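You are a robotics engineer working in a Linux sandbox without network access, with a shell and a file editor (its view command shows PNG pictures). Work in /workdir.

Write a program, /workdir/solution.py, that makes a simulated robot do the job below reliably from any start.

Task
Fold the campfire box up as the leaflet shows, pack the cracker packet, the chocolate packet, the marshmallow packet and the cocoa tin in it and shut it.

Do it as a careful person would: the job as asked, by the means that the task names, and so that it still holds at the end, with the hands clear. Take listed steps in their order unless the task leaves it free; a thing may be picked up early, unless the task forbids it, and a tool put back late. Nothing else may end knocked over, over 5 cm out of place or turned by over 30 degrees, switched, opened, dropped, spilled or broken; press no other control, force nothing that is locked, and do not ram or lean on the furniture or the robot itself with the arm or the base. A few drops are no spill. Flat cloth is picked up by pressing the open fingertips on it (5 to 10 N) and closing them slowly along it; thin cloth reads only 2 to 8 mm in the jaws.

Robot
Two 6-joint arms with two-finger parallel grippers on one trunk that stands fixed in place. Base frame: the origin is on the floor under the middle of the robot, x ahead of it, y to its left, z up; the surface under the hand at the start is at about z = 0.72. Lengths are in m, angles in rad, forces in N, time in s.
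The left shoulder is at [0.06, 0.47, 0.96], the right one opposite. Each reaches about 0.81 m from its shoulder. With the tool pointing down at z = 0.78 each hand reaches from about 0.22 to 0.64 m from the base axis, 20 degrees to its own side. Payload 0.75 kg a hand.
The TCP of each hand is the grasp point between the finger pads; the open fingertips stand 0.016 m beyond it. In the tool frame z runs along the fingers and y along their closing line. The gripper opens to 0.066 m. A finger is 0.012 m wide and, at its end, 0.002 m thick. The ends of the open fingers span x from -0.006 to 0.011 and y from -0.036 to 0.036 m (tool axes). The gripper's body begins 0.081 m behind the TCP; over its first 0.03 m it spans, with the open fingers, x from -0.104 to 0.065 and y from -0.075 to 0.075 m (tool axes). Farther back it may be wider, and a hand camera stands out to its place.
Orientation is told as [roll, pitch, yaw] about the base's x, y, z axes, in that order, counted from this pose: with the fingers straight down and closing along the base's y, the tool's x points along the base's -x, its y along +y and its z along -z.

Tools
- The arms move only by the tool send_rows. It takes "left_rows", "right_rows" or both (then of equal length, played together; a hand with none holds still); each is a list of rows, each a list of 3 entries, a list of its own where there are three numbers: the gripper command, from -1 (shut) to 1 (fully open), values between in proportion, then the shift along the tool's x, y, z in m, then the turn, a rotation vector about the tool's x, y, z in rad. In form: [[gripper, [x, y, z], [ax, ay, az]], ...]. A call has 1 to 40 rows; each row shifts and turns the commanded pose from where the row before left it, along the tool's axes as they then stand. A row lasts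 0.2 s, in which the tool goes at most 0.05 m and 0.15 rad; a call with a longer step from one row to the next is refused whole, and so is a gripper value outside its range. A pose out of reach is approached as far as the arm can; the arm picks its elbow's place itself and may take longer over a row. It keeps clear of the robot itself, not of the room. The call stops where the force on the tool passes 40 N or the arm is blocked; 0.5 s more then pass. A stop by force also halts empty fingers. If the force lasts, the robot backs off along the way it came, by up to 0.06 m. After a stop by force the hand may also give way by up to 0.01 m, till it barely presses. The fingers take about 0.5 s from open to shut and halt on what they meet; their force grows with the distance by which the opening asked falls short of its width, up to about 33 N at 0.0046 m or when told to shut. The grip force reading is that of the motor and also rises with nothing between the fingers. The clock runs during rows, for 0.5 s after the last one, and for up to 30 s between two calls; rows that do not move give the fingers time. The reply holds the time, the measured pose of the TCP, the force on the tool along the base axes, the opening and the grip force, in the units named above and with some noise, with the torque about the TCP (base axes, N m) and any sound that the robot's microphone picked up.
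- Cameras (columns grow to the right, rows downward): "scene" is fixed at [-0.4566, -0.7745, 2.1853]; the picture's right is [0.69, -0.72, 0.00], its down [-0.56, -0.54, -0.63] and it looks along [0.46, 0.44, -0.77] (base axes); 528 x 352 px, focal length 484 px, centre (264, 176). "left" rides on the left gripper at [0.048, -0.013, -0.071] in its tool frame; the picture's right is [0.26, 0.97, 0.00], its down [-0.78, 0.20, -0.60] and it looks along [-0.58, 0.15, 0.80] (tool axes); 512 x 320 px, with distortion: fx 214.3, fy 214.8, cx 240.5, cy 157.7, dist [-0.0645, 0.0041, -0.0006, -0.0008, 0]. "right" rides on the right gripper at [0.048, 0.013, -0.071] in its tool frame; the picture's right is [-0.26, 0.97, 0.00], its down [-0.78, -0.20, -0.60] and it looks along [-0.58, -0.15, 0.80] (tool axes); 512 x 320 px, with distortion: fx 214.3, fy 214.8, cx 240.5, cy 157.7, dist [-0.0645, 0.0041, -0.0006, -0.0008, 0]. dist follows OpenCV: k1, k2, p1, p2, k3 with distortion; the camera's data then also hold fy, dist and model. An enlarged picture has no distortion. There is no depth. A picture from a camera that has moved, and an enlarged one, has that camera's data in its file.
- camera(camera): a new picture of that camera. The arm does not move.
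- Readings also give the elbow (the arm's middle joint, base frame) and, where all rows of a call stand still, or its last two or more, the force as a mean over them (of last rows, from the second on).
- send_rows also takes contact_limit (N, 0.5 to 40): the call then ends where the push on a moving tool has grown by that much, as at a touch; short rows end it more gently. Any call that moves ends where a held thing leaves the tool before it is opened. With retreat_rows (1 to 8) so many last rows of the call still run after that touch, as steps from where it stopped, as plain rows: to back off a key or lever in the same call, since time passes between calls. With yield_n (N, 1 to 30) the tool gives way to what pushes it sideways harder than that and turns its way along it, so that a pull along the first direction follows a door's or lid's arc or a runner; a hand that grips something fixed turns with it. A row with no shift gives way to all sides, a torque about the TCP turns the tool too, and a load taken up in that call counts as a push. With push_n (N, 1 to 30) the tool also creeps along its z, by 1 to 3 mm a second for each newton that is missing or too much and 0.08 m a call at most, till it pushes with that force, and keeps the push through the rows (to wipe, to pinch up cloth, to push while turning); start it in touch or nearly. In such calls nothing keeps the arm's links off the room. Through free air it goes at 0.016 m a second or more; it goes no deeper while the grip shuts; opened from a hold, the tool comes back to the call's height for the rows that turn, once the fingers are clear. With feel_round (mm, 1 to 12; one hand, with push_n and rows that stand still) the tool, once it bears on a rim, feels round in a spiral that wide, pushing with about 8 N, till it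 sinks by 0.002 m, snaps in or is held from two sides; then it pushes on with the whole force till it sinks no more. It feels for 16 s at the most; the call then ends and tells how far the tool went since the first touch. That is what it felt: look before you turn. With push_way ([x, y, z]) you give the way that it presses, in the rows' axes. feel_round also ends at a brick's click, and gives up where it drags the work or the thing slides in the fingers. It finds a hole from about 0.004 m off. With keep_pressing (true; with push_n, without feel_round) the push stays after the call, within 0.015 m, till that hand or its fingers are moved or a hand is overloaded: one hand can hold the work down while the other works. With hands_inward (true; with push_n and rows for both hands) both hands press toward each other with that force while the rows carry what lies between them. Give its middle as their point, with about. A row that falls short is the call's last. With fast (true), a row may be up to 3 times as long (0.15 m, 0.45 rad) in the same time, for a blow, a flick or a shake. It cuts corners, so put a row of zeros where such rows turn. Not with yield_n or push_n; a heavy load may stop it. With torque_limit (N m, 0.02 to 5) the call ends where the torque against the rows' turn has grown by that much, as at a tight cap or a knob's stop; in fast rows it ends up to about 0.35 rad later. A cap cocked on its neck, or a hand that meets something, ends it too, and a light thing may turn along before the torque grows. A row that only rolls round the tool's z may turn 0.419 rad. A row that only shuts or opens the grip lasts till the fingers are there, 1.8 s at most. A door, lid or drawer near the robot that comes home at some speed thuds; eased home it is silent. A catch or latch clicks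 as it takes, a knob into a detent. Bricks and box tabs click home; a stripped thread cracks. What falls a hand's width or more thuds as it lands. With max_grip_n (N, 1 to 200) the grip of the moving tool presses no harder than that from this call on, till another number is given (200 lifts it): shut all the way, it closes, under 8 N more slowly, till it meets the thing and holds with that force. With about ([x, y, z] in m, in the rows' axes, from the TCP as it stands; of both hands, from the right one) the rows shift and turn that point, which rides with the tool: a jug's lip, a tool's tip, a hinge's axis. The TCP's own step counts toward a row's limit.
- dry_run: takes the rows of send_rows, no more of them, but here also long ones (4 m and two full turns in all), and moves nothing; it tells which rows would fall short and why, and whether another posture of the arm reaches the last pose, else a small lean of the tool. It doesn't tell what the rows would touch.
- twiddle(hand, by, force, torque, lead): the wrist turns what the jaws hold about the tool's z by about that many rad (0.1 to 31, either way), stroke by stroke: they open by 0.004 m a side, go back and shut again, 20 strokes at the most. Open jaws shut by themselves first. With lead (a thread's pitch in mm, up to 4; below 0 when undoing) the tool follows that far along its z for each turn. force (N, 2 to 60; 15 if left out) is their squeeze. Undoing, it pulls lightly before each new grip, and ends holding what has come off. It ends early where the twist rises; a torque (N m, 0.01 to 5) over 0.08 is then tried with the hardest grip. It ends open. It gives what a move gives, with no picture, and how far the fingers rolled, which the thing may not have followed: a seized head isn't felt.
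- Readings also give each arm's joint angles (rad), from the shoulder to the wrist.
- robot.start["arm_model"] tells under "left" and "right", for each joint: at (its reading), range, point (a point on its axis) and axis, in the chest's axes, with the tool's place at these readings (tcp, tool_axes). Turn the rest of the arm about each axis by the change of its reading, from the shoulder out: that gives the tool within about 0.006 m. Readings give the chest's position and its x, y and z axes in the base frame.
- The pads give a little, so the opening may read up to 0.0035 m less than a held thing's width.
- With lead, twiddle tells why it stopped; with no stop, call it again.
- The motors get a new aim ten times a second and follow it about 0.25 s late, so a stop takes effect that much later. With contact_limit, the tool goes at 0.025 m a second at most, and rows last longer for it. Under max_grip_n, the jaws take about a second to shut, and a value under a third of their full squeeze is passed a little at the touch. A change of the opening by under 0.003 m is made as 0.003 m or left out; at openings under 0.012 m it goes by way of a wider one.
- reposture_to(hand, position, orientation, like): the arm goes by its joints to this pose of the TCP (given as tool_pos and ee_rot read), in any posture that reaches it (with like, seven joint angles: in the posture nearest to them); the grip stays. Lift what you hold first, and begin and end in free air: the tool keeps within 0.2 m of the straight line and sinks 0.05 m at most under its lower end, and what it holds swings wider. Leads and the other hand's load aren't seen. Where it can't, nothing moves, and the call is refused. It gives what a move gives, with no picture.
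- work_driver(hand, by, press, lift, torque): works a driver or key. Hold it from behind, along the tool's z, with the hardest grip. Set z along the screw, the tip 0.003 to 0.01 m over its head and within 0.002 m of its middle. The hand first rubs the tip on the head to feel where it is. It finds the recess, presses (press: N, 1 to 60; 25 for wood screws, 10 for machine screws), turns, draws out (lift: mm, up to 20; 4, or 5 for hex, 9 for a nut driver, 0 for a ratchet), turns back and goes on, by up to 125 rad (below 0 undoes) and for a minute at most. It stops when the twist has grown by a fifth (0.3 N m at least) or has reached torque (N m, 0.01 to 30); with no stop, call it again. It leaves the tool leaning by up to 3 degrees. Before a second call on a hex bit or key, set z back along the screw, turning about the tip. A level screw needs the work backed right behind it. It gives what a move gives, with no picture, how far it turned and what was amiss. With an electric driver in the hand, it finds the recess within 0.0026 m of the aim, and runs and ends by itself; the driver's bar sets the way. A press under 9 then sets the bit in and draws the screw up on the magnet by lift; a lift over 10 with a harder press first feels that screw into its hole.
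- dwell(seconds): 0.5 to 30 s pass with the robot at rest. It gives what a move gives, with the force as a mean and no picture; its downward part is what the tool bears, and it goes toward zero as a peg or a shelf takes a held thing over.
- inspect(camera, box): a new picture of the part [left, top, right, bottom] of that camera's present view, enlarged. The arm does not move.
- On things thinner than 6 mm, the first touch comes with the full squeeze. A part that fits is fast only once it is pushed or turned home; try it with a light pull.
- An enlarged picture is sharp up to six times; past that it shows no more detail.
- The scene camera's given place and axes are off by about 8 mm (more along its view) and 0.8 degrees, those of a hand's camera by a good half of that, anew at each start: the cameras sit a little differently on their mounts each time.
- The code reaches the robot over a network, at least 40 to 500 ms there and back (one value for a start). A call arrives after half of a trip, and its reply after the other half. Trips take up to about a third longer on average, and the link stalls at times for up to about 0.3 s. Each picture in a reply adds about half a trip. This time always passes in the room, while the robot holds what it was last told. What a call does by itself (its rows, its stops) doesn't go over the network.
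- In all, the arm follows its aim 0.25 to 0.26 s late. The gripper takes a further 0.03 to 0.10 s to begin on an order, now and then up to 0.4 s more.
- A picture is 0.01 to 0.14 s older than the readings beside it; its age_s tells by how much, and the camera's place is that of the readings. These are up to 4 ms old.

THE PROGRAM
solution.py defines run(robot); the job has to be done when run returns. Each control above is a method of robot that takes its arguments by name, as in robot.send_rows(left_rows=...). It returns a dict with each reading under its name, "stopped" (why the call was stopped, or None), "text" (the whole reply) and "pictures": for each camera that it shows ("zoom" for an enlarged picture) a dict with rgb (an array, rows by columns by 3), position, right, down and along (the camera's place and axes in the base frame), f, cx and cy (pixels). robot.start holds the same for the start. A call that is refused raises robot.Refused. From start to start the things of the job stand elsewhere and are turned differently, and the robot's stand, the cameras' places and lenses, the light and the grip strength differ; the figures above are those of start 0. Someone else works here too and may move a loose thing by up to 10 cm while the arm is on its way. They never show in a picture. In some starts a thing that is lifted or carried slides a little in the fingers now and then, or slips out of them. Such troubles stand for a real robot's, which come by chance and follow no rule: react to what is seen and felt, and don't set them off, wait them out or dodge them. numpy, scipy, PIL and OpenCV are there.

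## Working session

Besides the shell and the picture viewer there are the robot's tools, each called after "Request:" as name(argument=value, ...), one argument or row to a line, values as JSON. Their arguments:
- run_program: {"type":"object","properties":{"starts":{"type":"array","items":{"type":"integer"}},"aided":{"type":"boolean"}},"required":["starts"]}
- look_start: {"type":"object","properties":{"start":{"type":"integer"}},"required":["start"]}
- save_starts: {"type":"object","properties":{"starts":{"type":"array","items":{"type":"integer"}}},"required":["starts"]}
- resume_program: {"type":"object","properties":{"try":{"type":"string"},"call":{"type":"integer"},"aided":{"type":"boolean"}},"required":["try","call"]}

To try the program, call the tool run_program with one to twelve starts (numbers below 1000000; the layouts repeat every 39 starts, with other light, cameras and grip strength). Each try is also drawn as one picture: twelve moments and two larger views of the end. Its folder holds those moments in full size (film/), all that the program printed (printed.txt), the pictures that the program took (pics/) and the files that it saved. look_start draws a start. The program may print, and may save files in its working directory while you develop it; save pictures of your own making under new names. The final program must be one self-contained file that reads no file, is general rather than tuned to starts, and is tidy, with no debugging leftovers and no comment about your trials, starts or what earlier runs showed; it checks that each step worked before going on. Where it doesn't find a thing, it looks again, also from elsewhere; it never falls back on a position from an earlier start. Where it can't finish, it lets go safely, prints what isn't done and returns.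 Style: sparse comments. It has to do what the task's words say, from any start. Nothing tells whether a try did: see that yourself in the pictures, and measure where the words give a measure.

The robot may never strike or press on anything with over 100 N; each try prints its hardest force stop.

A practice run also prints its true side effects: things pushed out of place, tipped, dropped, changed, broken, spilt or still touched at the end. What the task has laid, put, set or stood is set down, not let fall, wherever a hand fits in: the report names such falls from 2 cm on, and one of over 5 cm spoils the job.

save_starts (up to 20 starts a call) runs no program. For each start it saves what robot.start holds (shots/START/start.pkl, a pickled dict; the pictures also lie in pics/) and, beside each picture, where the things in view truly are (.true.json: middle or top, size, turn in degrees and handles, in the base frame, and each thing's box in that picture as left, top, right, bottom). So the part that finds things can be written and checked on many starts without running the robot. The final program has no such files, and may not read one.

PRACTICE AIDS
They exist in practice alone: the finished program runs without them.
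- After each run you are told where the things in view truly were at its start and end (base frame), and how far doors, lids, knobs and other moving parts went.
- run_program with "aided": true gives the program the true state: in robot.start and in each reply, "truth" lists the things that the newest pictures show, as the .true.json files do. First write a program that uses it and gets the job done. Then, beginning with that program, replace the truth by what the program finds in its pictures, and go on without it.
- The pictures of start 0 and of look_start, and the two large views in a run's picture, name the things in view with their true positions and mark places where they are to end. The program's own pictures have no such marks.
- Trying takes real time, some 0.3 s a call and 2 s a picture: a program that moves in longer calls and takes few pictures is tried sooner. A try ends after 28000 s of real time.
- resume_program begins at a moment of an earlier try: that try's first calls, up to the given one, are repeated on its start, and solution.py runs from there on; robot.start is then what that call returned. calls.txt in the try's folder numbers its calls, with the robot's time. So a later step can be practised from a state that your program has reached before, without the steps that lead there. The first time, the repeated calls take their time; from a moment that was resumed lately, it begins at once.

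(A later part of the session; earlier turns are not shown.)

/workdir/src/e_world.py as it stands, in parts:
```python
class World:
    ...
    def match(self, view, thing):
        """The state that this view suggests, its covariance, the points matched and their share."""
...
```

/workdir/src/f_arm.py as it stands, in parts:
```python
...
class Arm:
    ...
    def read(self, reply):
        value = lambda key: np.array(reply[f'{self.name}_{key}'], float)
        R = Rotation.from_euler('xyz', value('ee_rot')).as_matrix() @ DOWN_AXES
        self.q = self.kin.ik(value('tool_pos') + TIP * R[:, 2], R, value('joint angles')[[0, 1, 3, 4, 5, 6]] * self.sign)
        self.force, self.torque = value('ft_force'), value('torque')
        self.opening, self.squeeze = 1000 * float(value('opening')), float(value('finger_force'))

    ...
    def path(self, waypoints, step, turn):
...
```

```bash
cd /workdir; sed -n '/^#76 /,/^#108 /p' runs/081_start38/out.txt | grep -v seat | cut -c1-120; sed -n '/^#224 /,/^#247 /p' runs/081_start38/out.txt | grep -v seat | cut -c1-120
```

```text
#76 146 fold l[112 -54 32] e[-0.4 1.1 1.5] F[5 -5 2] o66  b[0 -6 1]  
#82 153 move l A[-11.3 3.7 -2.1] B[53.7 1.4] o65.0 S0 F[8 10 24] T-1.05  b[0 -6 1]  
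#83 grip A[-10.9 3.6] B[49.4 1.3] o60.4 S8 Fz23  b[0 -6 1]  
#84 154 move l A[-11.0 3.6 -2.0] B[49.4 1.5] o60.4 S7 F[9 8 24] T-0.98  b[0 -6 1]  
#85 grip A[-11.1 3.6] B[49.1 1.5] o60.2 S12 Fz25  b[0 -6 1]  
#86 162 move l A[-12.0 3.7 9.1] B[39.5 11.9] o52.2 S0 F[10 6 19] T-0.76 rs=1 b[-4 -5 1]  
#87 grip A[-11.8 3.8] B[33.6 11.2] o46.0 S0 Fz15 rs=1 b[-3 -5 1]  
#88 165 let_go l A[-14.6 4.0 9.6] B[50.4 14.9] o65.9 S0 F[-6 -5 7] T-0.14 rs=1 b[-6 -4 1]  
#89 167 let_go l A[-10.2 24.7 10.1] B[54.7 36.3] o65.9 S0 F[-6 -6 -5] T-0.01 rs=1 b[-6 -4 1]  
#90 169 travel:fold l[113 -55 64] e[0.9 0.1 0.6] F[-0 -0 2] o66 rs=1 b[-6 -4 1]  
  VIEW 91 left ok n123 0.99  | rs=1 b[-0 -6 1]
#92 170 fold l[113 -55 31] e[0.4 -0.4 0.2] F[4 -4 3] o66 rs=1 b[-0 -6 1]  
#98 177 move l A[-11.3 3.7 -2.3] B[54.0 1.1] o65.4 S0 F[8 7 24] T-1.02 rs=1 b[-0 -6 1]  
#99 grip A[-10.7 3.8] B[49.5 1.2] o60.2 S5 Fz21 rs=1 b[-0 -6 1]  
#100 179 move l A[-10.7 3.7 -2.1] B[49.4 1.5] o60.2 S5 F[9 9 24] T-1.04 rs=2 b[-0 -6 1]  
#101 grip A[-10.9 3.7] B[49.1 1.5] o60.0 S16 Fz24 rs=2 b[-0 -6 1]  
#102 186 move l A[-12.3 3.6 8.9] B[38.7 11.6] o51.7 S0 F[9 4 17] T-0.72 rs=1 b[-6 -4 1]  
#103 grip A[-11.1 3.7] B[32.0 10.5] o43.7 S0 Fz13 rs=1 b[-5 -4 1]  
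#104 189 let_go l A[-13.8 4.2 9.7] B[50.7 15.2] o65.4 S0 F[-5 -5 8] T-0.15 rs=1 b[-8 -3 1]  
#105 191 let_go l A[-8.5 23.9 10.1] B[55.9 35.4] o65.5 S0 F[-6 -6 -5] T-0.03 rs=1 b[-7 -3 1]  
#107 202 travel:fold l[113 -54 62] e[0.5 1.3 -0.8] F[-0 1 3] o66 rs=1 b[-7 -3 1]  
  VIEW 108 left ok n45 0.98  | rs=1 b[-0 -5 1]
#109 204 fold l[113 -54 32] e[0.6 1.2 0.6] F[4 -4 3] o66 rs=1 b[-0 -5 1]  
#115 210 move l A[-12.4 3.6 -2.4] B[52.3 1.0] o64.8 S0 F[10 8 24] T-1.04 rs=1 b[-0 -5 1]  
#116 grip A[-12.1 3.7] B[48.9 1.3] o61.0 S8 Fz23 rs=1 b[-0 -5 1]  
#117 212 move l A[-12.1 3.7 -2.2] B[48.9 1.3] o61.0 S7 F[6 4 20] T-0.90 rs=1 b[-0 -5 1]  
#118 grip A[-12.0 3.6] B[48.5 1.3] o60.6 S15 Fz21 rs=1 b[-1 -5 1]  
#119 220 move l A[-14.7 3.9 9.1] B[42.8 13.1] o58.3 S12 F[12 7 23] T-1.13 rs=14 b[-5 -4 1]  
#120 grip A[-15.1 4.0] B[42.2 13.3] o58.1 S14 Fz21 rs=14 b[-5 -4 1]  
#121 227 move l A[-14.8 3.9 17.5] B[33.1 19.0] o50.2 S0 F[10 4 20] T-0.81  b[-8 -3 1]  
#122 grip A[-14.2 4.2] B[28.6 17.5] o44.8 S0 Fz17  b[-6 -4 1]  
#123 230 let_go l A[-16.9 4.2 13.6] B[46.7 19.6] o65.4 S0 F[-6 -4 8] T-0.14  b[-10 -4 1]  
#124 232 let_go l A[-12.6 23.8 14.0] B[51.3 39.8] o65.9 S0 F[-6 -5 -5] T-0.07  b[-10 -4 1]  
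#126 244 travel:fold l[112 -55 64] e[-0.4 0.0 -0.1] F[-1 0 2] o66  b[-10 -4 1]  
  VIEW 127 left ok n122 0.99  |  b[-1 -7 1]
#128 245 fold l[113 -54 33] e[1.1 1.1 0.9] F[5 -3 3] o66  b[-1 -7 1]  
#135 253 move l A[-11.7 3.5 -1.2] B[53.5 2.1] o65.2 S0 F[8 7 25] T-0.95  b[-1 -7 1]  
#136 grip A[-11.5 3.4] B[49.5 1.9] o61.0 S7 Fz24  b[-1 -7 1]  
#137 254 move l A[-11.4 3.3 -1.4] B[49.4 1.8] o60.8 S7 F[9 6 23] T-0.93  b[-1 -7 1]  
#138 grip A[-11.5 3.4] B[49.1 1.7] o60.6 S13 Fz24  b[-1 -6 1]  
#139 262 move l A[-12.9 3.5 8.9] B[39.1 11.6] o52.6 S0 F[12 5 21] T-0.91 rs=1 b[-3 -6 0]  
#140 grip A[-12.8 3.5] B[33.7 10.8] o47.1 S0 Fz19 rs=1 b[-3 -6 0]  
#141 265 let_go l A[-15.8 3.5 9.2] B[49.2 14.0] o65.9 S0 F[-6 -3 7] T-0.12 rs=1 b[-5 -4 0]  
#142 267 let_go l A[-10.4 24.1 10.3] B[54.4 35.9] o65.9 S0 F[-5 -4 -5] T-0.05 rs=1 b[-5 -5 0]  
#144 279 travel:fold l[113 -54 63] e[1.2 0.5 -0.4] F[-1 0 2] o66 rs=1 b[-5 -5 0]  
  VIEW 145 left ok n46 0.98  | rs=1 b[-1 -6 1]
#146 280 fold l[114 -53 32] e[1.7 1.7 0.8] F[4 -4 3] o66 rs=1 b[-1 -6 1]  
#152 287 move l A[-11.2 3.4 -2.2] B[54.0 0.9] o65.2 S0 F[9 7 24] T-1.11 rs=1 b[-1 -6 1]  
#153 grip A[-10.8 3.4] B[49.4 1.1] o60.2 S7 Fz22 rs=1 b[0 -6 1]  
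#154 289 move l A[-10.9 3.5 -2.1] B[49.3 1.3] o60.2 S8 F[8 6 23] T-1.00 rs=1 b[-1 -6 1]  
#155 grip A[-10.9 3.4] B[49.0 1.3] o60.0 S12 Fz23 rs=1 b[-1 -5 1]  
#156 295 move l A[-11.0 3.4 -2.0] B[48.9 1.3] o60.0 S12 F[8 6 24] T-1.05 rs=1 b[-1 -5 1]  
#157 grip A[-11.0 3.3] B[48.9 1.3] o60.0 S12 Fz24 rs=1 b[-1 -5 1]  
#158 297 move l A[-11.0 3.3 -1.9] B[48.9 1.3] o60.0 S12 F[6 5 26] T-0.83 rs=1 b[-1 -5 1]  
#159 grip A[-11.0 3.3] B[48.9 1.3] o60.0 S12 Fz25 rs=1 b[-1 -5 1]  
#160 299 move l A[-14.1 3.6 9.0] B[41.4 12.4] o56.2 S6 F[12 5 20] T-1.00 rs=12 b[-6 -4 1]  
#161 grip A[-14.4 3.7] B[40.8 12.6] o56.0 S15 Fz18 rs=12 b[-7 -4 1]  
#162 306 move l A[-14.5 3.8 17.5] B[31.1 18.2] o47.9 S0 F[10 4 19] T-0.79  b[-7 -4 1]  
#163 grip A[-14.2 3.9] B[26.3 16.6] o42.4 S0 Fz16  b[-7 -4 1]  
#164 310 let_go l A[-17.1 3.8 13.6] B[46.7 19.2] o65.7 S0 F[-7 -4 7] T-0.08  b[-10 -3 -0]  
#165 312 let_go l A[-12.4 23.5 14.1] B[51.5 39.5] o65.9 S0 F[-6 -5 -5] T-0.08  b[-9 -3 -0]  
#166 315 travel:fold l[114 -55 64] e[1.6 -0.2 -0.6] F[-1 1 3] o66  b[-9 -3 -0]  
  VIEW 167 left ok n46 0.98 rs=2 |  b[0 -7 0]
#168 316 fold l[114 -55 33] e[1.6 -0.0 -0.0] F[4 -4 3] o66  b[0 -7 0]  
#174 323 move l A[-11.2 3.8 -2.0] B[54.6 1.5] o65.9 S0 F[11 7 25] T-0.80  b[-1 -7 0]  
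#175 grip A[-11.1 4.0] B[49.9 1.7] o61.0 S5 Fz22  b[0 -6 0]  
#176 325 move l A[-11.3 3.8 -2.1] B[49.2 1.6] o60.6 S4 F[11 8 24] T-0.87  b[-1 -6 0]  
#177 grip A[-11.7 3.8] B[48.7 1.5] o60.4 S17 Fz24  b[-1 -5 0]  
#178 333 move l A[-14.4 3.7 8.1] B[37.2 11.0] o52.2 S0 F[8 -0 16] T-0.68 rs=1 b[-6 -3 0]  
#179 grip A[-13.4 3.8] B[30.6 10.1] o44.5 S0 Fz14 rs=1 b[-6 -5 0]  
#180 336 let_go l A[-17.1 4.2 8.8] B[48.0 14.3] o65.9 S0 F[-6 -4 7] T-0.14 rs=1 b[-9 -3 -1]  
#181 338 let_go l A[-11.6 22.6 10.2] B[53.0 34.3] o65.7 S0 F[-5 -4 -6] T-0.08 rs=1 b[-8 -4 0]  
#182 340 travel:fold l[114 -54 64] e[1.6 0.7 -0.3] F[-2 0 2] o66 rs=1 b[-8 -4 0]  
  VIEW 183 left ok n44 0.98 rs=2 | rs=1 b[-1 -7 1]
#184 342 fold l[113 -54 32] e[1.0 0.5 -0.2] F[5 -3 2] o66 rs=1 b[-1 -7 1]  
#190 348 move l A[-11.1 3.3 -2.0] B[54.8 1.1] o65.9 S0 F[13 9 26] T-0.74 rs=1 b[-1 -7 1]  
#191 grip A[-10.1 3.5] B[49.9 1.2] o60.0 S3 Fz24 rs=1 b[-1 -7 1]  
#192 350 move l A[-10.9 3.1 -2.1] B[48.9 0.9] o59.9 S2 F[13 9 24] T-1.10 rs=1 b[-1 -6 0]  
#193 grip A[-11.2 3.2] B[48.3 1.3] o59.5 S14 Fz25 rs=2 b[-1 -6 0]  
#194 357 move l A[-15.1 3.6 8.9] B[39.5 12.2] o55.3 S7 F[11 3 20] T-1.09 rs=12 b[-8 -3 0]  
#195 grip A[-15.0 3.7] B[39.0 12.1] o54.7 S14 Fz18 rs=12 b[-8 -3 0]  
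#196 365 move l A[-15.7 3.9 17.2] B[29.3 17.8] o47.1 S0 F[10 3 17] T-0.74  b[-10 -4 0]  
#197 grip A[-15.2 4.2] B[21.5 15.5] o38.4 S0 Fz14  b[-9 -4 0]  
#198 369 let_go l A[-18.5 4.0 13.1] B[45.5 18.9] o65.7 S0 F[-6 -5 8] T-0.10  b[-12 -3 -1]  
#199 371 let_go l A[-14.2 22.4 14.1] B[49.7 38.5] o65.9 S0 F[-7 -5 -5] T-0.03  b[-11 -3 -1]  
#200 374 travel:fold l[113 -54 65] e[1.5 1.3 -1.1] F[-0 1 3] o66  b[-11 -3 -1]  
  VIEW 201 left ok n49 0.96  |  b[0 -6 0]
#202 375 fold l[113 -53 34] e[1.1 1.5 0.5] F[6 -2 2] o66  b[0 -6 0]  
#208 382 move l A[-12.5 4.0 -2.1] B[53.3 1.6] o65.9 S0 F[11 5 24] T-0.60  b[0 -5 0]  
#209 grip A[-11.4 4.1] B[50.4 1.7] o61.9 S8 Fz27  b[0 -5 1]  
#210 384 move l A[-11.4 4.1 -2.3] B[50.4 1.7] o61.9 S7 F[7 6 26] T-0.14  b[0 -5 1]  
#211 grip A[-10.8 4.2] B[50.4 1.6] o61.2 S10 Fz26  b[0 -5 1]  
#212 391 move l A[-15.5 4.0 7.6] B[42.3 11.7] o58.3 S6 F[13 3 20] T-0.94 rs=11 b[-5 -2 -1]  
#213 grip A[-15.8 4.0] B[41.7 11.8] o58.1 S13 Fz20 rs=11 b[-5 -2 -1]  
#214 398 move l A[-16.8 4.1 16.2] B[38.5 20.1] o57.6 S11 F[12 3 22] T-0.99 rs=21 b[-5 -2 -1]  
#215 grip A[-17.0 4.1] B[38.1 20.3] o57.4 S10 Fz22 rs=21 b[-6 -2 -1]  
#216 406 move l A[-17.6 4.4 24.0] B[34.1 27.5] o56.6 S9 F[13 3 23] T-0.96 rs=31 b[-6 -2 -1]  
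#217 grip A[-17.8 4.4] B[33.7 27.4] o56.4 S9 Fz22 rs=31 b[-6 -2 -1]  
#218 413 move l A[-18.3 4.5 30.9] B[29.4 33.2] o55.7 S9 F[11 4 24] T-0.89 rs=39 b[-6 -2 -1]  
#219 grip A[-18.4 4.6] B[29.0 33.3] o55.5 S10 Fz24 rs=39 b[-6 -2 -1]  
#220 421 let_go l A[-18.1 4.2 13.0] B[45.0 18.8] o64.8 S0 F[-3 -1 10] T-0.25 rs=18 b[-7 -1 -1]  
#221 423 let_go l A[-12.5 22.3 14.1] B[51.2 38.3] o65.7 S0 F[-7 -3 -6] T-0.04 rs=18 b[-7 -1 -1]  
#222 426 travel:fold l[112 -54 63] e[1.7 0.8 -2.8] F[-1 -1 4] o66 rs=18 b[-7 -1 -1]  
  VIEW 223 left ok n50 0.98 rs=10 | rs=18 b[-1 -6 1]
#224 427 fold l[111 -55 56] e[-0.5 -0.3 -2.5] F[6 -2 2] o66 rs=18 b[-1 -6 1]  
#230 434 move l A[-14.5 3.9 -1.3] B[50.1 2.5] o64.6 S0 F[11 7 23] T-1.03 rs=18 b[-2 -5 1]  
#231 grip A[-14.3 4.0] B[44.2 2.5] o58.5 S3 Fz21 rs=19 b[-2 -5 1]  
#232 436 move l A[-14.3 3.9 -1.1] B[44.0 2.8] o58.3 S4 F[7 5 20] T-0.87 rs=19 b[-2 -5 1]  
#233 grip A[-14.6 3.9] B[43.6 3.1] o58.3 S8 Fz21 rs=20 b[-2 -4 1]  
#234 443 move l A[-15.2 4.1 8.5] B[41.4 12.6] o57.2 S7 F[7 4 20] T-0.86 rs=32 b[-2 -4 1]  
#235 grip A[-15.3 4.1] B[41.2 12.8] o57.2 S7 Fz19 rs=32 b[-3 -4 1]  
#236 450 move l A[-15.7 4.3 17.0] B[37.5 20.6] o55.7 S7 F[7 4 18] T-0.91 rs=43 b[-3 -4 1]  
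#237 grip A[-15.8 4.3] B[37.2 20.9] o55.5 S7 Fz19 rs=43 b[-3 -4 1]  
#238 457 move l A[-16.2 4.6 24.8] B[32.6 27.1] o53.8 S7 F[5 4 18] T-0.78 rs=53 b[-3 -4 1]  
#239 grip A[-14.7 4.8] B[32.7 27.1] o52.4 S7 Fz17 rs=53 b[-3 -4 1]  
#240 464 move l A[-12.1 4.6 36.4] B[26.6 33.1] o48.1 S4 F[10 4 20] T-0.74 rs=64 b[-3 -4 1]  
#241 grip A[-6.8 4.8] B[28.3 31.4] o44.1 S5 Fz18 rs=59 b[-5 -5 1]  
#242 469 let_go l A[-7.5 4.1 12.8] B[55.7 18.5] o64.8 S0 F[-4 -1 10] T-0.23 rs=31 b[-8 -3 1]  
#243 470 let_go l A[-1.3 23.2 14.1] B[62.2 39.1] o65.5 S0 F[-7 -3 -6] T-0.07 rs=31 b[-7 -4 1]  
NOTE trouble raise_sides Failed('no pose within reach')
#244 grip o65.5 S0 Fz-6 rs=31 b[-7 -4 1]  
#245 473 withdraw l[118 -74 77] e[3.2 -1.0 -4.0] F[-4 2 -5] o66 rs=31 b[-7 -4 1]  
#247 485 travel:park l[454 -99 231] e[2.0 1.2 0.8] F[-2 5 2] o66 rs=31 b[-7 -4 1]  
  VIEW 248 scene ok n224 0.99 rs=29 | rs=31 b[0 -5 0]
NOTE trouble raise_sides Failed('no pose within reach')
  VIEW 249 scene ok n223 0.99 rs=30 | rs=31 b[1 -6 0]
NOTE trouble raise_sides Failed('no pose within reach')
  VIEW 250 scene ok n223 0.99 rs=30 | rs=31 b[1 -6 0]
NOTE GAVE UP raise_sides no pose within reach
#224 427 fold l[111 -55 56] e[-0.5 -0.3 -2.5] F[6 -2 2] o66 rs=18 b[-1 -6 1]  
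#230 434 move l A[-14.5 3.9 -1.3] B[50.1 2.5] o64.6 S0 F[11 7 23] T-1.03 rs=18 b[-2 -5 1]  
#231 grip A[-14.3 4.0] B[44.2 2.5] o58.5 S3 Fz21 rs=19 b[-2 -5 1]  
#232 436 move l A[-14.3 3.9 -1.1] B[44.0 2.8] o58.3 S4 F[7 5 20] T-0.87 rs=19 b[-2 -5 1]  
#233 grip A[-14.6 3.9] B[43.6 3.1] o58.3 S8 Fz21 rs=20 b[-2 -4 1]  
#234 443 move l A[-15.2 4.1 8.5] B[41.4 12.6] o57.2 S7 F[7 4 20] T-0.86 rs=32 b[-2 -4 1]  
#235 grip A[-15.3 4.1] B[41.2 12.8] o57.2 S7 Fz19 rs=32 b[-3 -4 1]  
#236 450 move l A[-15.7 4.3 17.0] B[37.5 20.6] o55.7 S7 F[7 4 18] T-0.91 rs=43 b[-3 -4 1]  
#237 grip A[-15.8 4.3] B[37.2 20.9] o55.5 S7 Fz19 rs=43 b[-3 -4 1]  
#238 457 move l A[-16.2 4.6 24.8] B[32.6 27.1] o53.8 S7 F[5 4 18] T-0.78 rs=53 b[-3 -4 1]  
#239 grip A[-14.7 4.8] B[32.7 27.1] o52.4 S7 Fz17 rs=53 b[-3 -4 1]  
#240 464 move l A[-12.1 4.6 36.4] B[26.6 33.1] o48.1 S4 F[10 4 20] T-0.74 rs=64 b[-3 -4 1]  
#241 grip A[-6.8 4.8] B[28.3 31.4] o44.1 S5 Fz18 rs=59 b[-5 -5 1]  
#242 469 let_go l A[-7.5 4.1 12.8] B[55.7 18.5] o64.8 S0 F[-4 -1 10] T-0.23 rs=31 b[-8 -3 1]  
#243 470 let_go l A[-1.3 23.2 14.1] B[62.2 39.1] o65.5 S0 F[-7 -3 -6] T-0.07 rs=31 b[-7 -4 1]  
NOTE trouble raise_sides Failed('no pose within reach')
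#244 grip o65.5 S0 Fz-6 rs=31 b[-7 -4 1]  
#245 473 withdraw l[118 -74 77] e[3.2 -1.0 -4.0] F[-4 2 -5] o66 rs=31 b[-7 -4 1]  
#247 485 travel:park l[454 -99 231] e[2.0 1.2 0.8] F[-2 5 2] o66 rs=31 b[-7 -4 1]  
```

```bash
cd /workdir; cat > dev/flat.py <<'E'
"""flat lever passes: state before the first roll, and the result"""
import sys,re,glob
for d in sorted(sum((glob.glob(f'/workdir/runs/{a}*') for a in sys.argv[1:]),[])):
    L=[l for l in open(d+'/out.txt') if l.startswith('#')]; out=[]
    idx=[i for i,l in enumerate(L) if re.match(r'#\d+ \d+ fold ',l)]
    for i in idx:
        k=i+1
        while k<len(L) and re.match(r'#\d+ (\d+ )?(seat|move|grip|flatten|let_go)',L[k]): k+=1
        P=L[i+1:k]; seats=[l for l in P if ' seat ' in l]
        if not seats or float(re.search(r'A\[\S+ \S+ (\S+)\]',seats[0])[1])>-2.5: continue
        ang=lambda l:{a:int(v) for a,v in re.findall(r'(\w+)=(-?\d+)',l) if a in('ls','rs','llw','rlw','lf','wt')}
        a0=ang(L[i]); gain={a:max(ang(l).get(a,0) for l in P)-a0.get(a,0) for l in P for a in ang(l) if a0.get(a,0)<8}
        tz=min(float(re.search(r'B\[\S+ (\S+)\]',l)[1]) for l in seats)
        r=next((j for j,l in enumerate(P) if ' move ' in l and float(re.search(r'A\[\S+ \S+ (\S+)\]',l)[1])>4),None)
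        if r is None: continue
        m=re.search(r'A\[(\S+) (\S+)\] B\[(\S+) (\S+)\] o(\S+) S(\d+) Fz(\d+)',P[r-1]); p=re.search(r'(\w)\[(\S+) (\S+)',L[i])
        if not m: continue
        what=('side' if abs(int(p[2]))>60 and int(p[3])<100 else 'wing' if abs(int(p[2]))>60 else 'flap' if int(p[3])>0 else 'top')+('+' if int(p[2])>60 else '-' if int(p[2])<-60 else '')
        out.append('%s%s:dz%.1f,S%s,F%s>%d'%(p[1],what,float(m[4])-tz,m[6],m[7],max(gain.values(),default=0)))
    print(d.split('_')[-1],' '.join(out))
E
python dev/flat.py 081
```

```text
start1 lside+:dz0.3,S13,F21>43 rside-:dz0.8,S13,F23>43 rtop:dz0.7,S12,F24>15 rtop:dz0.7,S15,F22>12 lflap:dz1.5,S13,F24>0 lflap:dz0.7,S16,F21>52 lwing-:dz0.8,S12,F22>54 lwing+:dz0.8,S13,F24>52
start27 lside+:dz0.2,S13,F23>1 lside+:dz-0.1,S15,F27>0 rside+:dz0.6,S16,F22>38 lside-:dz0.9,S13,F24>1 lside-:dz0.1,S15,F23>14 lside-:dz0.3,S16,F23>41 ltop:dz0.5,S12,F22>14 ltop:dz1.4,S16,F24>12
start3 rside+:dz0.1,S14,F22>22 lside-:dz1.4,S13,F21>1 lside-:dz0.9,S14,F23>14 lside-:dz1.0,S16,F21>41 ltop:dz1.2,S13,F23>14 ltop:dz1.5,S16,F27>6 ltop:dz0.6,S12,F23>13 rflap:dz0.4,S13,F20>52 rwing-:dz0.5,S14,F22>53 rwing+:dz0.7,S13,F28>52
start38 lside+:dz0.7,S12,F25>1 lside+:dz0.7,S16,F24>1 lside+:dz0.6,S15,F21>13 lside+:dz0.9,S13,F24>1 lside+:dz0.5,S12,F25>11 lside+:dz0.3,S17,F24>1 lside+:dz0.2,S14,F25>11 lside+:dz0.0,S10,F26>39
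start5 rside+:dz1.0,S12,F22>0 rside+:dz0.5,S15,F23>15 rside-:dz0.6,S13,F23>43 rtop:dz0.6,S12,F24>14 rtop:dz1.2,S16,F24>12 lflap:dz0.4,S13,F26>51 lwing-:dz0.3,S13,F27>42 lwing+:dz1.1,S12,F18>50
start6 rside+:dz0.7,S13,F22>40 rside-:dz0.8,S13,F24>43 rtop:dz0.0,S13,F22>14 lflap:dz1.2,S12,F22>52 lwing-:dz0.3,S13,F25>52 lwing+:dz0.8,S12,F23>49 lwing+:dz0.8,S15,F23>0
start7 lside-:dz1.0,S13,F23>14 lside-:dz1.3,S20,F26>39 rside+:dz1.0,S13,F23>23 rside+:dz1.0,S14,F25>43 rtop:dz1.0,S13,F24>14 rtop:dz1.1,S15,F22>14 lflap:dz0.5,S13,F22>49 lwing-:dz1.2,S13,F23>18 lwing-:dz0.3,S15,F23>50 lwing+:dz1.0,S13,F21>17 lwing+:dz1.1,S17,F22>50
start9 rside-:dz0.4,S12,F24>44 rside+:dz0.7,S13,F22>44
```

```bash
cd /workdir; sed -n '/CHECKPOINT raise_sides/,/NOTE trouble/p' runs/081_start9/out.txt | sed -E 's/ e\[[^]]*\]//g; s/ T[-0-9.]+//' | cut -c1-150 | head -48
```

```text
CHECKPOINT raise_sides 374
NOTE real 17:09:02 clock 705
#375 714 travel:shift r A[-13.2 73.0 0.1] B[44.7 73.1] o57.9 S0 F[-4 6 -3] lbe=-35 lfe=-35 ls=94 rbe=-28 rs=92 b[4 2 0]  
  VIEW 376 right ok n52 1.00 ls=98 lfe=-26 lbe=-36 rs=92 rfe=-28 rbe=-26 | lbe=-35 lfe=-35 ls=94 rbe=-28 rs=92 b[5 3 -0]
#377 717 shift r A[-5.5 31.7 -0.2] B[5.0 31.7] o10.5 S0 F[5 -5 2] lbe=-35 lfe=-35 ls=94 rbe=-28 rs=92 b[5 3 -0]  
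#378 720 shift r A[6.9 32.0 -0.4] B[9.0 32.0] o2.1 S20 F[5 -9 1] lbe=-35 lfe=-35 ls=90 rbe=-28 rs=92 b[-4 107 -2]  
#379 721 unpinch r A[-1.2 32.0 -0.4] B[0.9 32.0] o2.1 S20 F[5 -9 2] lbe=-35 lfe=-35 ls=90 rbe=-28 rs=92 b[4 4 0]  
#380 723 unpinch r A[-14.4 73.8 -0.3] B[43.2 73.5] o57.6 S0 F[-1 1 -5] lbe=-35 lfe=-35 ls=90 rbe=-28 rs=92 b[4 4 0]  
  VIEW 381 right ok n68 0.97 ls=97 lfe=-26 lbe=-36 rs=92 rfe=-28 rbe=-26 | lbe=-35 lfe=-35 ls=90 rbe=-28 rs=92 b[4 5 0]
#382 729 travel:park r[-94 -573 210] F[5 -1 1] o58 lbe=-35 lfe=-35 ls=90 b[4 5 0]  
#383 738 travel:clamp l A[-18.9 74.6 -0.3] B[27.0 74.4] o45.9 S0 F[4 7 2] lbe=-35 lfe=-35 ls=90 rbe=-28 rs=92 b[4 5 0]  
  VIEW 384 left ok n79 0.98 ls=90 lfe=-26 lbe=-35 rs=92 rfe=-28 rbe=-26 | lbe=-35 lfe=-35 ls=90 rbe=-28 rs=92 b[4 3 0]
#385 742 clamp l A[-2.9 20.7 0.0] B[-1.1 20.7] o1.8 S34 F[2 3 17] lbe=-35 lfe=-35 ls=90 rbe=-28 rs=92 b[6 3 0]  
#386 747 travel:tuck r[-132 -88 31] F[2 1 2] o0 lbe=-35 lfe=-35 ls=90 rs=92 b[6 3 0]  
#387 754 tuck r[-73 -47 31] F[5 4 -1] o0 lbe=-35 lfe=172 ls=90 rfe=-28 rs=92 b[6 3 0]  
#388 756 tuck r[-59 -63 68] F[5 6 -5] o0 lbe=-35 lfe=90 ls=90 rfe=-28 rs=92 b[6 2 0]  
#389 760 travel:park r[-97 -573 209] F[1 -1 -2] o0 lbe=-35 lfe=89 ls=90 rbe=-28 rs=92 b[6 2 0]  
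#390 762 unpinch l A[-3.1 20.7 0.0] B[-1.3 20.7] o1.8 S33 F[-0 -1 -5] lbe=-35 lfe=89 ls=90 rbe=-28 rs=92 b[6 2 0]  
#391 764 unpinch l A[-17.5 73.8 -0.4] B[28.7 73.5] o46.2 S0 F[-2 -0 -5] lbe=-35 lfe=89 ls=90 rbe=-28 rs=92 b[7 2 0]  
#392 768 travel:clamp l A[-8.6 75.1 0.3] B[37.6 75.3] o46.2 S0 F[-10 -8 1] lfe=89 ls=90 rbe=-28 rfe=-28 rs=92 b[7 2 0]  
  VIEW 393 left BAD n54 0.86 ls=90 lfe=90 lbe=-35 rs=92 rfe=-28 rbe=-26 | lfe=89 ls=90 rbe=-28 rfe=-28 rs=92 b[7 2 0]
  VIEW 393 left BAD n54 0.84 ls=90 lfe=90 lbe=-35 rs=92 rfe=-28 rbe=-26 | lfe=89 ls=90 rbe=-28 rfe=-28 rs=92 b[7 2 0]
  VIEW 393 left ok n54 0.84 ls=90 lfe=90 lbe=-35 rs=92 rfe=-28 rbe=-26 | lfe=89 ls=90 rbe=-28 rfe=-28 rs=92 b[3 4 -0]
#394 772 clamp l A[1.8 17.8 0.3] B[3.6 17.8] o1.8 S33 F[-4 -3 14] lfe=89 ls=90 rbe=-28 rfe=-27 rs=90 b[6 3 1]  
#395 777 travel:tuck r[123 -85 29] F[-3 -2 2] o0 lfe=89 ls=90 rbe=-28 rfe=-27 rs=90 b[6 3 1]  
#396 784 tuck r[76 -45 32] F[-10 -7 2] o0 lfe=89 ls=90 rbe=-28 rfe=172 rs=90 b[6 3 1]  
#397 785 tuck r[57 -62 68] F[8 6 -5] o0 lfe=89 ls=90 rbe=-28 rfe=89 rs=90 b[6 3 1]  
#398 791 travel:park r[-97 -570 209] F[6 -2 -1] o0 lfe=89 ls=90 rbe=-28 rfe=88 rs=90 b[6 3 -0]  
#399 792 unpinch l A[2.6 20.4 0.5] B[4.4 20.4] o1.8 S33 F[0 -0 -4] lfe=89 ls=90 rbe=-28 rfe=88 rs=90 b[8 1 -0 t1]  
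#400 795 unpinch l A[-11.0 75.7 0.2] B[34.6 75.9] o45.6 S0 F[2 2 -4] lfe=89 ls=90 rbe=-28 rfe=88 rs=90 b[8 0 -0]  
#401 803 travel:park l[-327 212 229] F[1 -6 2] o46 lbe=-35 ls=90 b[8 0 -0]  
#402 807 travel:overlook r[-5 -124 168] F[-6 -7 -0] o0 lbe=-35 lfe=89 ls=90 rbe=-28 rfe=88 rs=90 b[8 0 -0]  
NOTE vacant ('front ear', -1) 0 0
NOTE vacant ('front ear', 1) 0 61
#404 812 travel:park r[-100 -571 210] F[5 -2 0] o0 lbe=-35 ls=90 b[8 0 -0]  
#405 820 travel:clamp l A[-9.6 76.1 0.1] B[36.0 76.2] o45.6 S0 F[-11 -9 0] lfe=89 ls=90 rbe=-28 rfe=88 rs=90 b[8 0 -0]  
  VIEW 406 left BAD n57 0.84 ls=90 lfe=90 lbe=-35 rs=92 rbe=-26 | lfe=89 ls=90 rbe=-28 rfe=88 rs=90 b[8 0 -0]
  VIEW 406 left BAD n56 0.82 ls=90 lfe=90 lbe=-35 rs=92 rbe=-26 | lfe=89 ls=90 rbe=-28 rfe=88 rs=90 b[8 0 -0]
  VIEW 406 left ok n56 0.82 ls=90 lfe=90 lbe=-35 rs=90 rbe=-26 | lfe=89 ls=90 rbe=-28 rfe=88 rs=90 b[3 5 -0]
#407 824 clamp l A[1.1 18.2 0.1] B[2.9 18.2] o1.8 S33 F[5 3 16] lfe=89 ls=90 rbe=-28 rfe=88 rs=90 b[6 4 -0]  
#408 829 travel:tuck r[118 -103 31] F[2 2 2] o0 lfe=89 ls=90 rbe=-28 rfe=88 rs=90 b[6 4 -0]  
#409 835 tuck r[74 -44 31] F[-8 -8 2] o0 lfe=89 ls=90 rbe=-28 rfe=171 rs=90 b[6 4 -0]  
#410 837 tuck r[57 -64 67] F[8 8 -4] o0 lfe=89 ls=90 rbe=-28 rfe=93 rs=90 b[6 4 -0]  
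#411 843 travel:park r[-107 -566 209] F[5 -2 -0] o0 lfe=89 ls=90 rbe=-28 rfe=92 rs=90 b[6 4 -0]  
#412 844 unpinch l A[3.0 21.3 0.8] B[4.8 21.3] o1.8 S33 F[10 7 -6] lfe=89 ls=90 rbe=-28 rfe=92 rs=90 b[9 2 -0 t1]  
#413 847 unpinch l A[-10.8 76.3 0.6] B[34.8 76.7] o45.6 S0 F[4 3 -4] lfe=89 ls=90 rbe=-28 rfe=92 rs=90 b[8 2 -0]  
#414 854 travel:park l[-332 216 229] F[-0 -6 1] o46 lbe=-35 ls=90 b[8 2 -0]  
#415 859 travel:overlook r[-2 -122 167] F[-6 -5 -1] o0 lbe=-35 lfe=89 ls=90 rbe=-28 rfe=92 rs=90 b[8 2 -0]  
```

```bash
cd /workdir; ls runs/081_start9/pics | grep -E "^40[0-9]"; grep -h "NOTE vacant" runs/081_start*/out.txt | sed 's/NOTE vacant //' | tr '\n' ';' | sed "s/'//g; s/ ear,//g" | cut -c1-2200; python - <<'E'
import cv2,glob,numpy as np
f=sorted(glob.glob('/workdir/runs/081_start9/pics/*right.png'))
print(len(f),f[-14:-10])
E
```

```text
(front -1) 133 1;(front 1) 117 12;(back -1) 157 0;(back 1) 110 28;front 10 0;(front -1) 138 18;(front 1) 40 21;(back -1) 125 14;(back 1) 63 17;front 10 0;front 32 371;front 31 0;front 0 404;front 0 0;front 0 403;front 33 0;front 32 386;front 31 0;(front -1) 39 65;(front 1) 144 0;(front -1) 45 86;(front 1) 145 0;(front -1) 67 65;(front 1) 145 0;(back -1) 124 12;(back 1) 100 19;front 11 0;front 138 225;front 31 0;(front -1) 78 51;(front 1) 183 0;(back -1) 137 9;(back 1) 152 19;front 13 0;(front -1) 121 0;(front 1) 100 21;(back -1) 148 8;(back 1) 72 60;front 10 0;(front -1) 142 0;(front 1) 91 26;(back -1) 168 0;(back 1) 66 76;(back -1) 168 0;(back 1) 77 52;front 10 0;front 435 0;front 371 0;front 416 0;front 393 0;front 435 0;front 371 0;front 375 0;front 374 0;front 30 400;front 31 0;(front -1) 0 0;(front 1) 0 61;(front -1) 0 0;(front 1) 0 51;(front -1) 0 0;(front 1) 0 52;(front -1) 0 0;(front 1) 0 37;(front -1) 0 0;(front 1)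 0 59;(front -1) 0 0;(front 1) 0 44;(front -1) 0 1;(front 1) 0 47;(front -1) 0 2;(front 1) 0 38;(front -1) 0 0;(front 1) 0 51;(front -1) 0 0;(front 1) 0 54;(front -1) 0 1;(front 1) 0 38;(front -1) 0 0;(front 1) 0 48;
55 ['/workdir/runs/081_start9/pics/481_right.png', '/workdir/runs/081_start9/pics/495_right.png', '/workdir/runs/081_start9/pics/501_right.png', '/workdir/runs/081_start9/pics/506_right.png']
```

```bash
cd /workdir; python - <<'E'
import cv2,glob,numpy as np,re
def first(s,n=0):
    L=open(f'runs/081_start{s}/out.txt').read()
    c=int(re.findall(r'#(\d+) \d+ travel:overlook',L)[n])+1
    fs=glob.glob(f'runs/081_start{s}/pics/*t.png'); f=min(fs,key=lambda f:abs(int(f.split('/')[-1].split('_')[0])-c)); print(f); return cv2.imread(f)
im=np.vstack([np.hstack([first(9),first(3)]),np.hstack([first(6,1),first(7,1)])]); cv2.imwrite('/tmp/a.png',im)
E
```

```text
runs/081_start9/pics/391_right.png
runs/081_start3/pics/480_left.png
runs/081_start6/pics/519_right.png
runs/081_start7/pics/461_right.png
```

View /tmp/a.png

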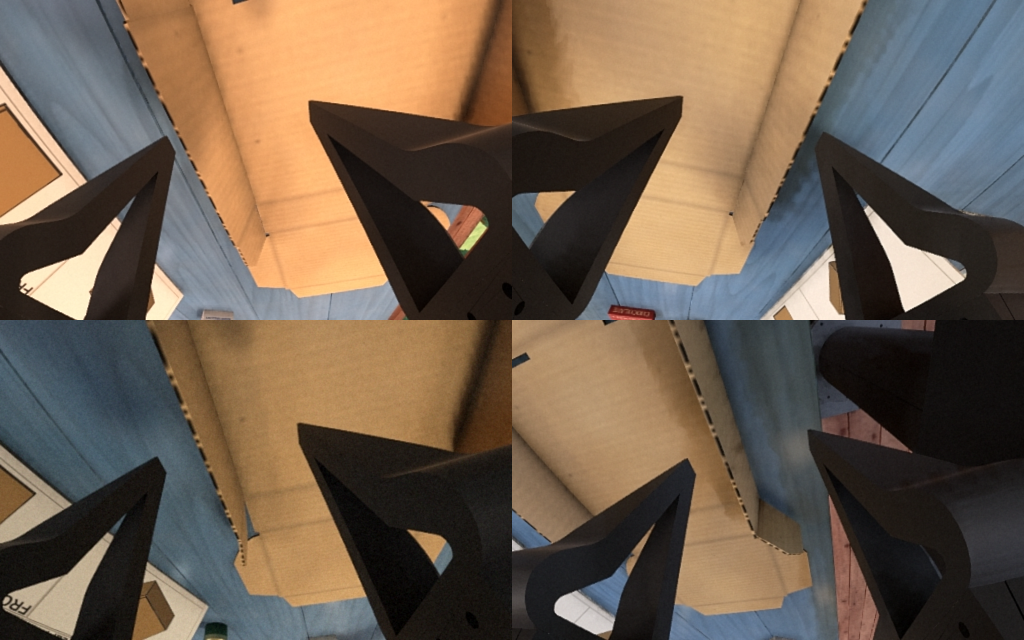

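```bash
cd /workdir; ls runs/081_start9/pics | grep png | tail -32 | tr '\n' ' '; sed -n 400,404p runs/081_start9/calls.txt | cut -c1-100; ls runs/081_start9 runs/081_start9/ov | tail -30 | tr '\n' ' '
```

```text
484_left.png 495_right.png 499_zoom.png 501_right.png 506_right.png 509_left.png 520_right.png 523_left.png 534_right.png 537_left.png 548_right.png 551_left.png 562_left.png 563_zoom.png 573_right.png 577_zoom.png 579_right.png 585_right.png 588_left.png 597_left.png 608_right.png 611_left.png 621_right.png 625_left.png 626_zoom.png 636_right.png 639_left.png 650_left.png 655_left.png 657_left.png 668_right.png 672_zoom.png 400 795.1 s send_rows
401 802.7 s send_rows
402 807.3 s send_rows
403 807.4 s camera
404 812.0 s send_rows
446_box.png 448_box.png 453_box.png 456.pkl 456_box.png 469.pkl 469_box.png 482.pkl 482_box.png 495_box.png 505.pkl 505_box.png 506_box.png 520_box.png 522_box.png 527_box.png 530_box.png 539.pkl 539_box.png 552.pkl 552_box.png 565.pkl 565_box.png 566_box.png 579_box.png 589_box.png 594_box.png 596.pkl 596_box.png 610_box.png 
```

```bash
cd /workdir; cat > dev/pic.py <<'E'
import glob,cv2,numpy as np
def pic(run,call):
    cams=[int(l.split()[0]) for l in open(f'/workdir/runs/{run}/calls.txt') if l.split()[-1] in('camera','inspect')]
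    fs=sorted((f for f in glob.glob(f'/workdir/runs/{run}/pics/*.png') if not f.split('/')[-1].startswith('000')),key=lambda f:int(f.split('/')[-1].split('_')[0]))
    assert len(fs)==len(cams),(len(fs),len(cams))
    return fs[cams.index(call)]
def grid(ims,cols=2,size=(512,320),out='/tmp/a.png'):
    ims=[cv2.resize(cv2.imread(i) if isinstance(i,str) else i,size) for i in ims]; ims+=[0*ims[0]]*(-len(ims)%cols)
    cv2.imwrite(out,np.vstack([np.hstack(ims[k:k+cols]) for k in range(0,len(ims),cols)]))
E
python - <<'E'
import sys,re; sys.path.insert(0,'dev')
from pic import *
def ov(s,n=0):
    L=open(f'runs/081_start{s}/out.txt').read(); return pic(f'081_start{s}',int(re.findall(r'#(\d+) \d+ travel:overlook',L)[n])+1)
grid([ov(9),ov(3),ov(6,1),ov(7,1)])
E
```

```text
(no output)
```

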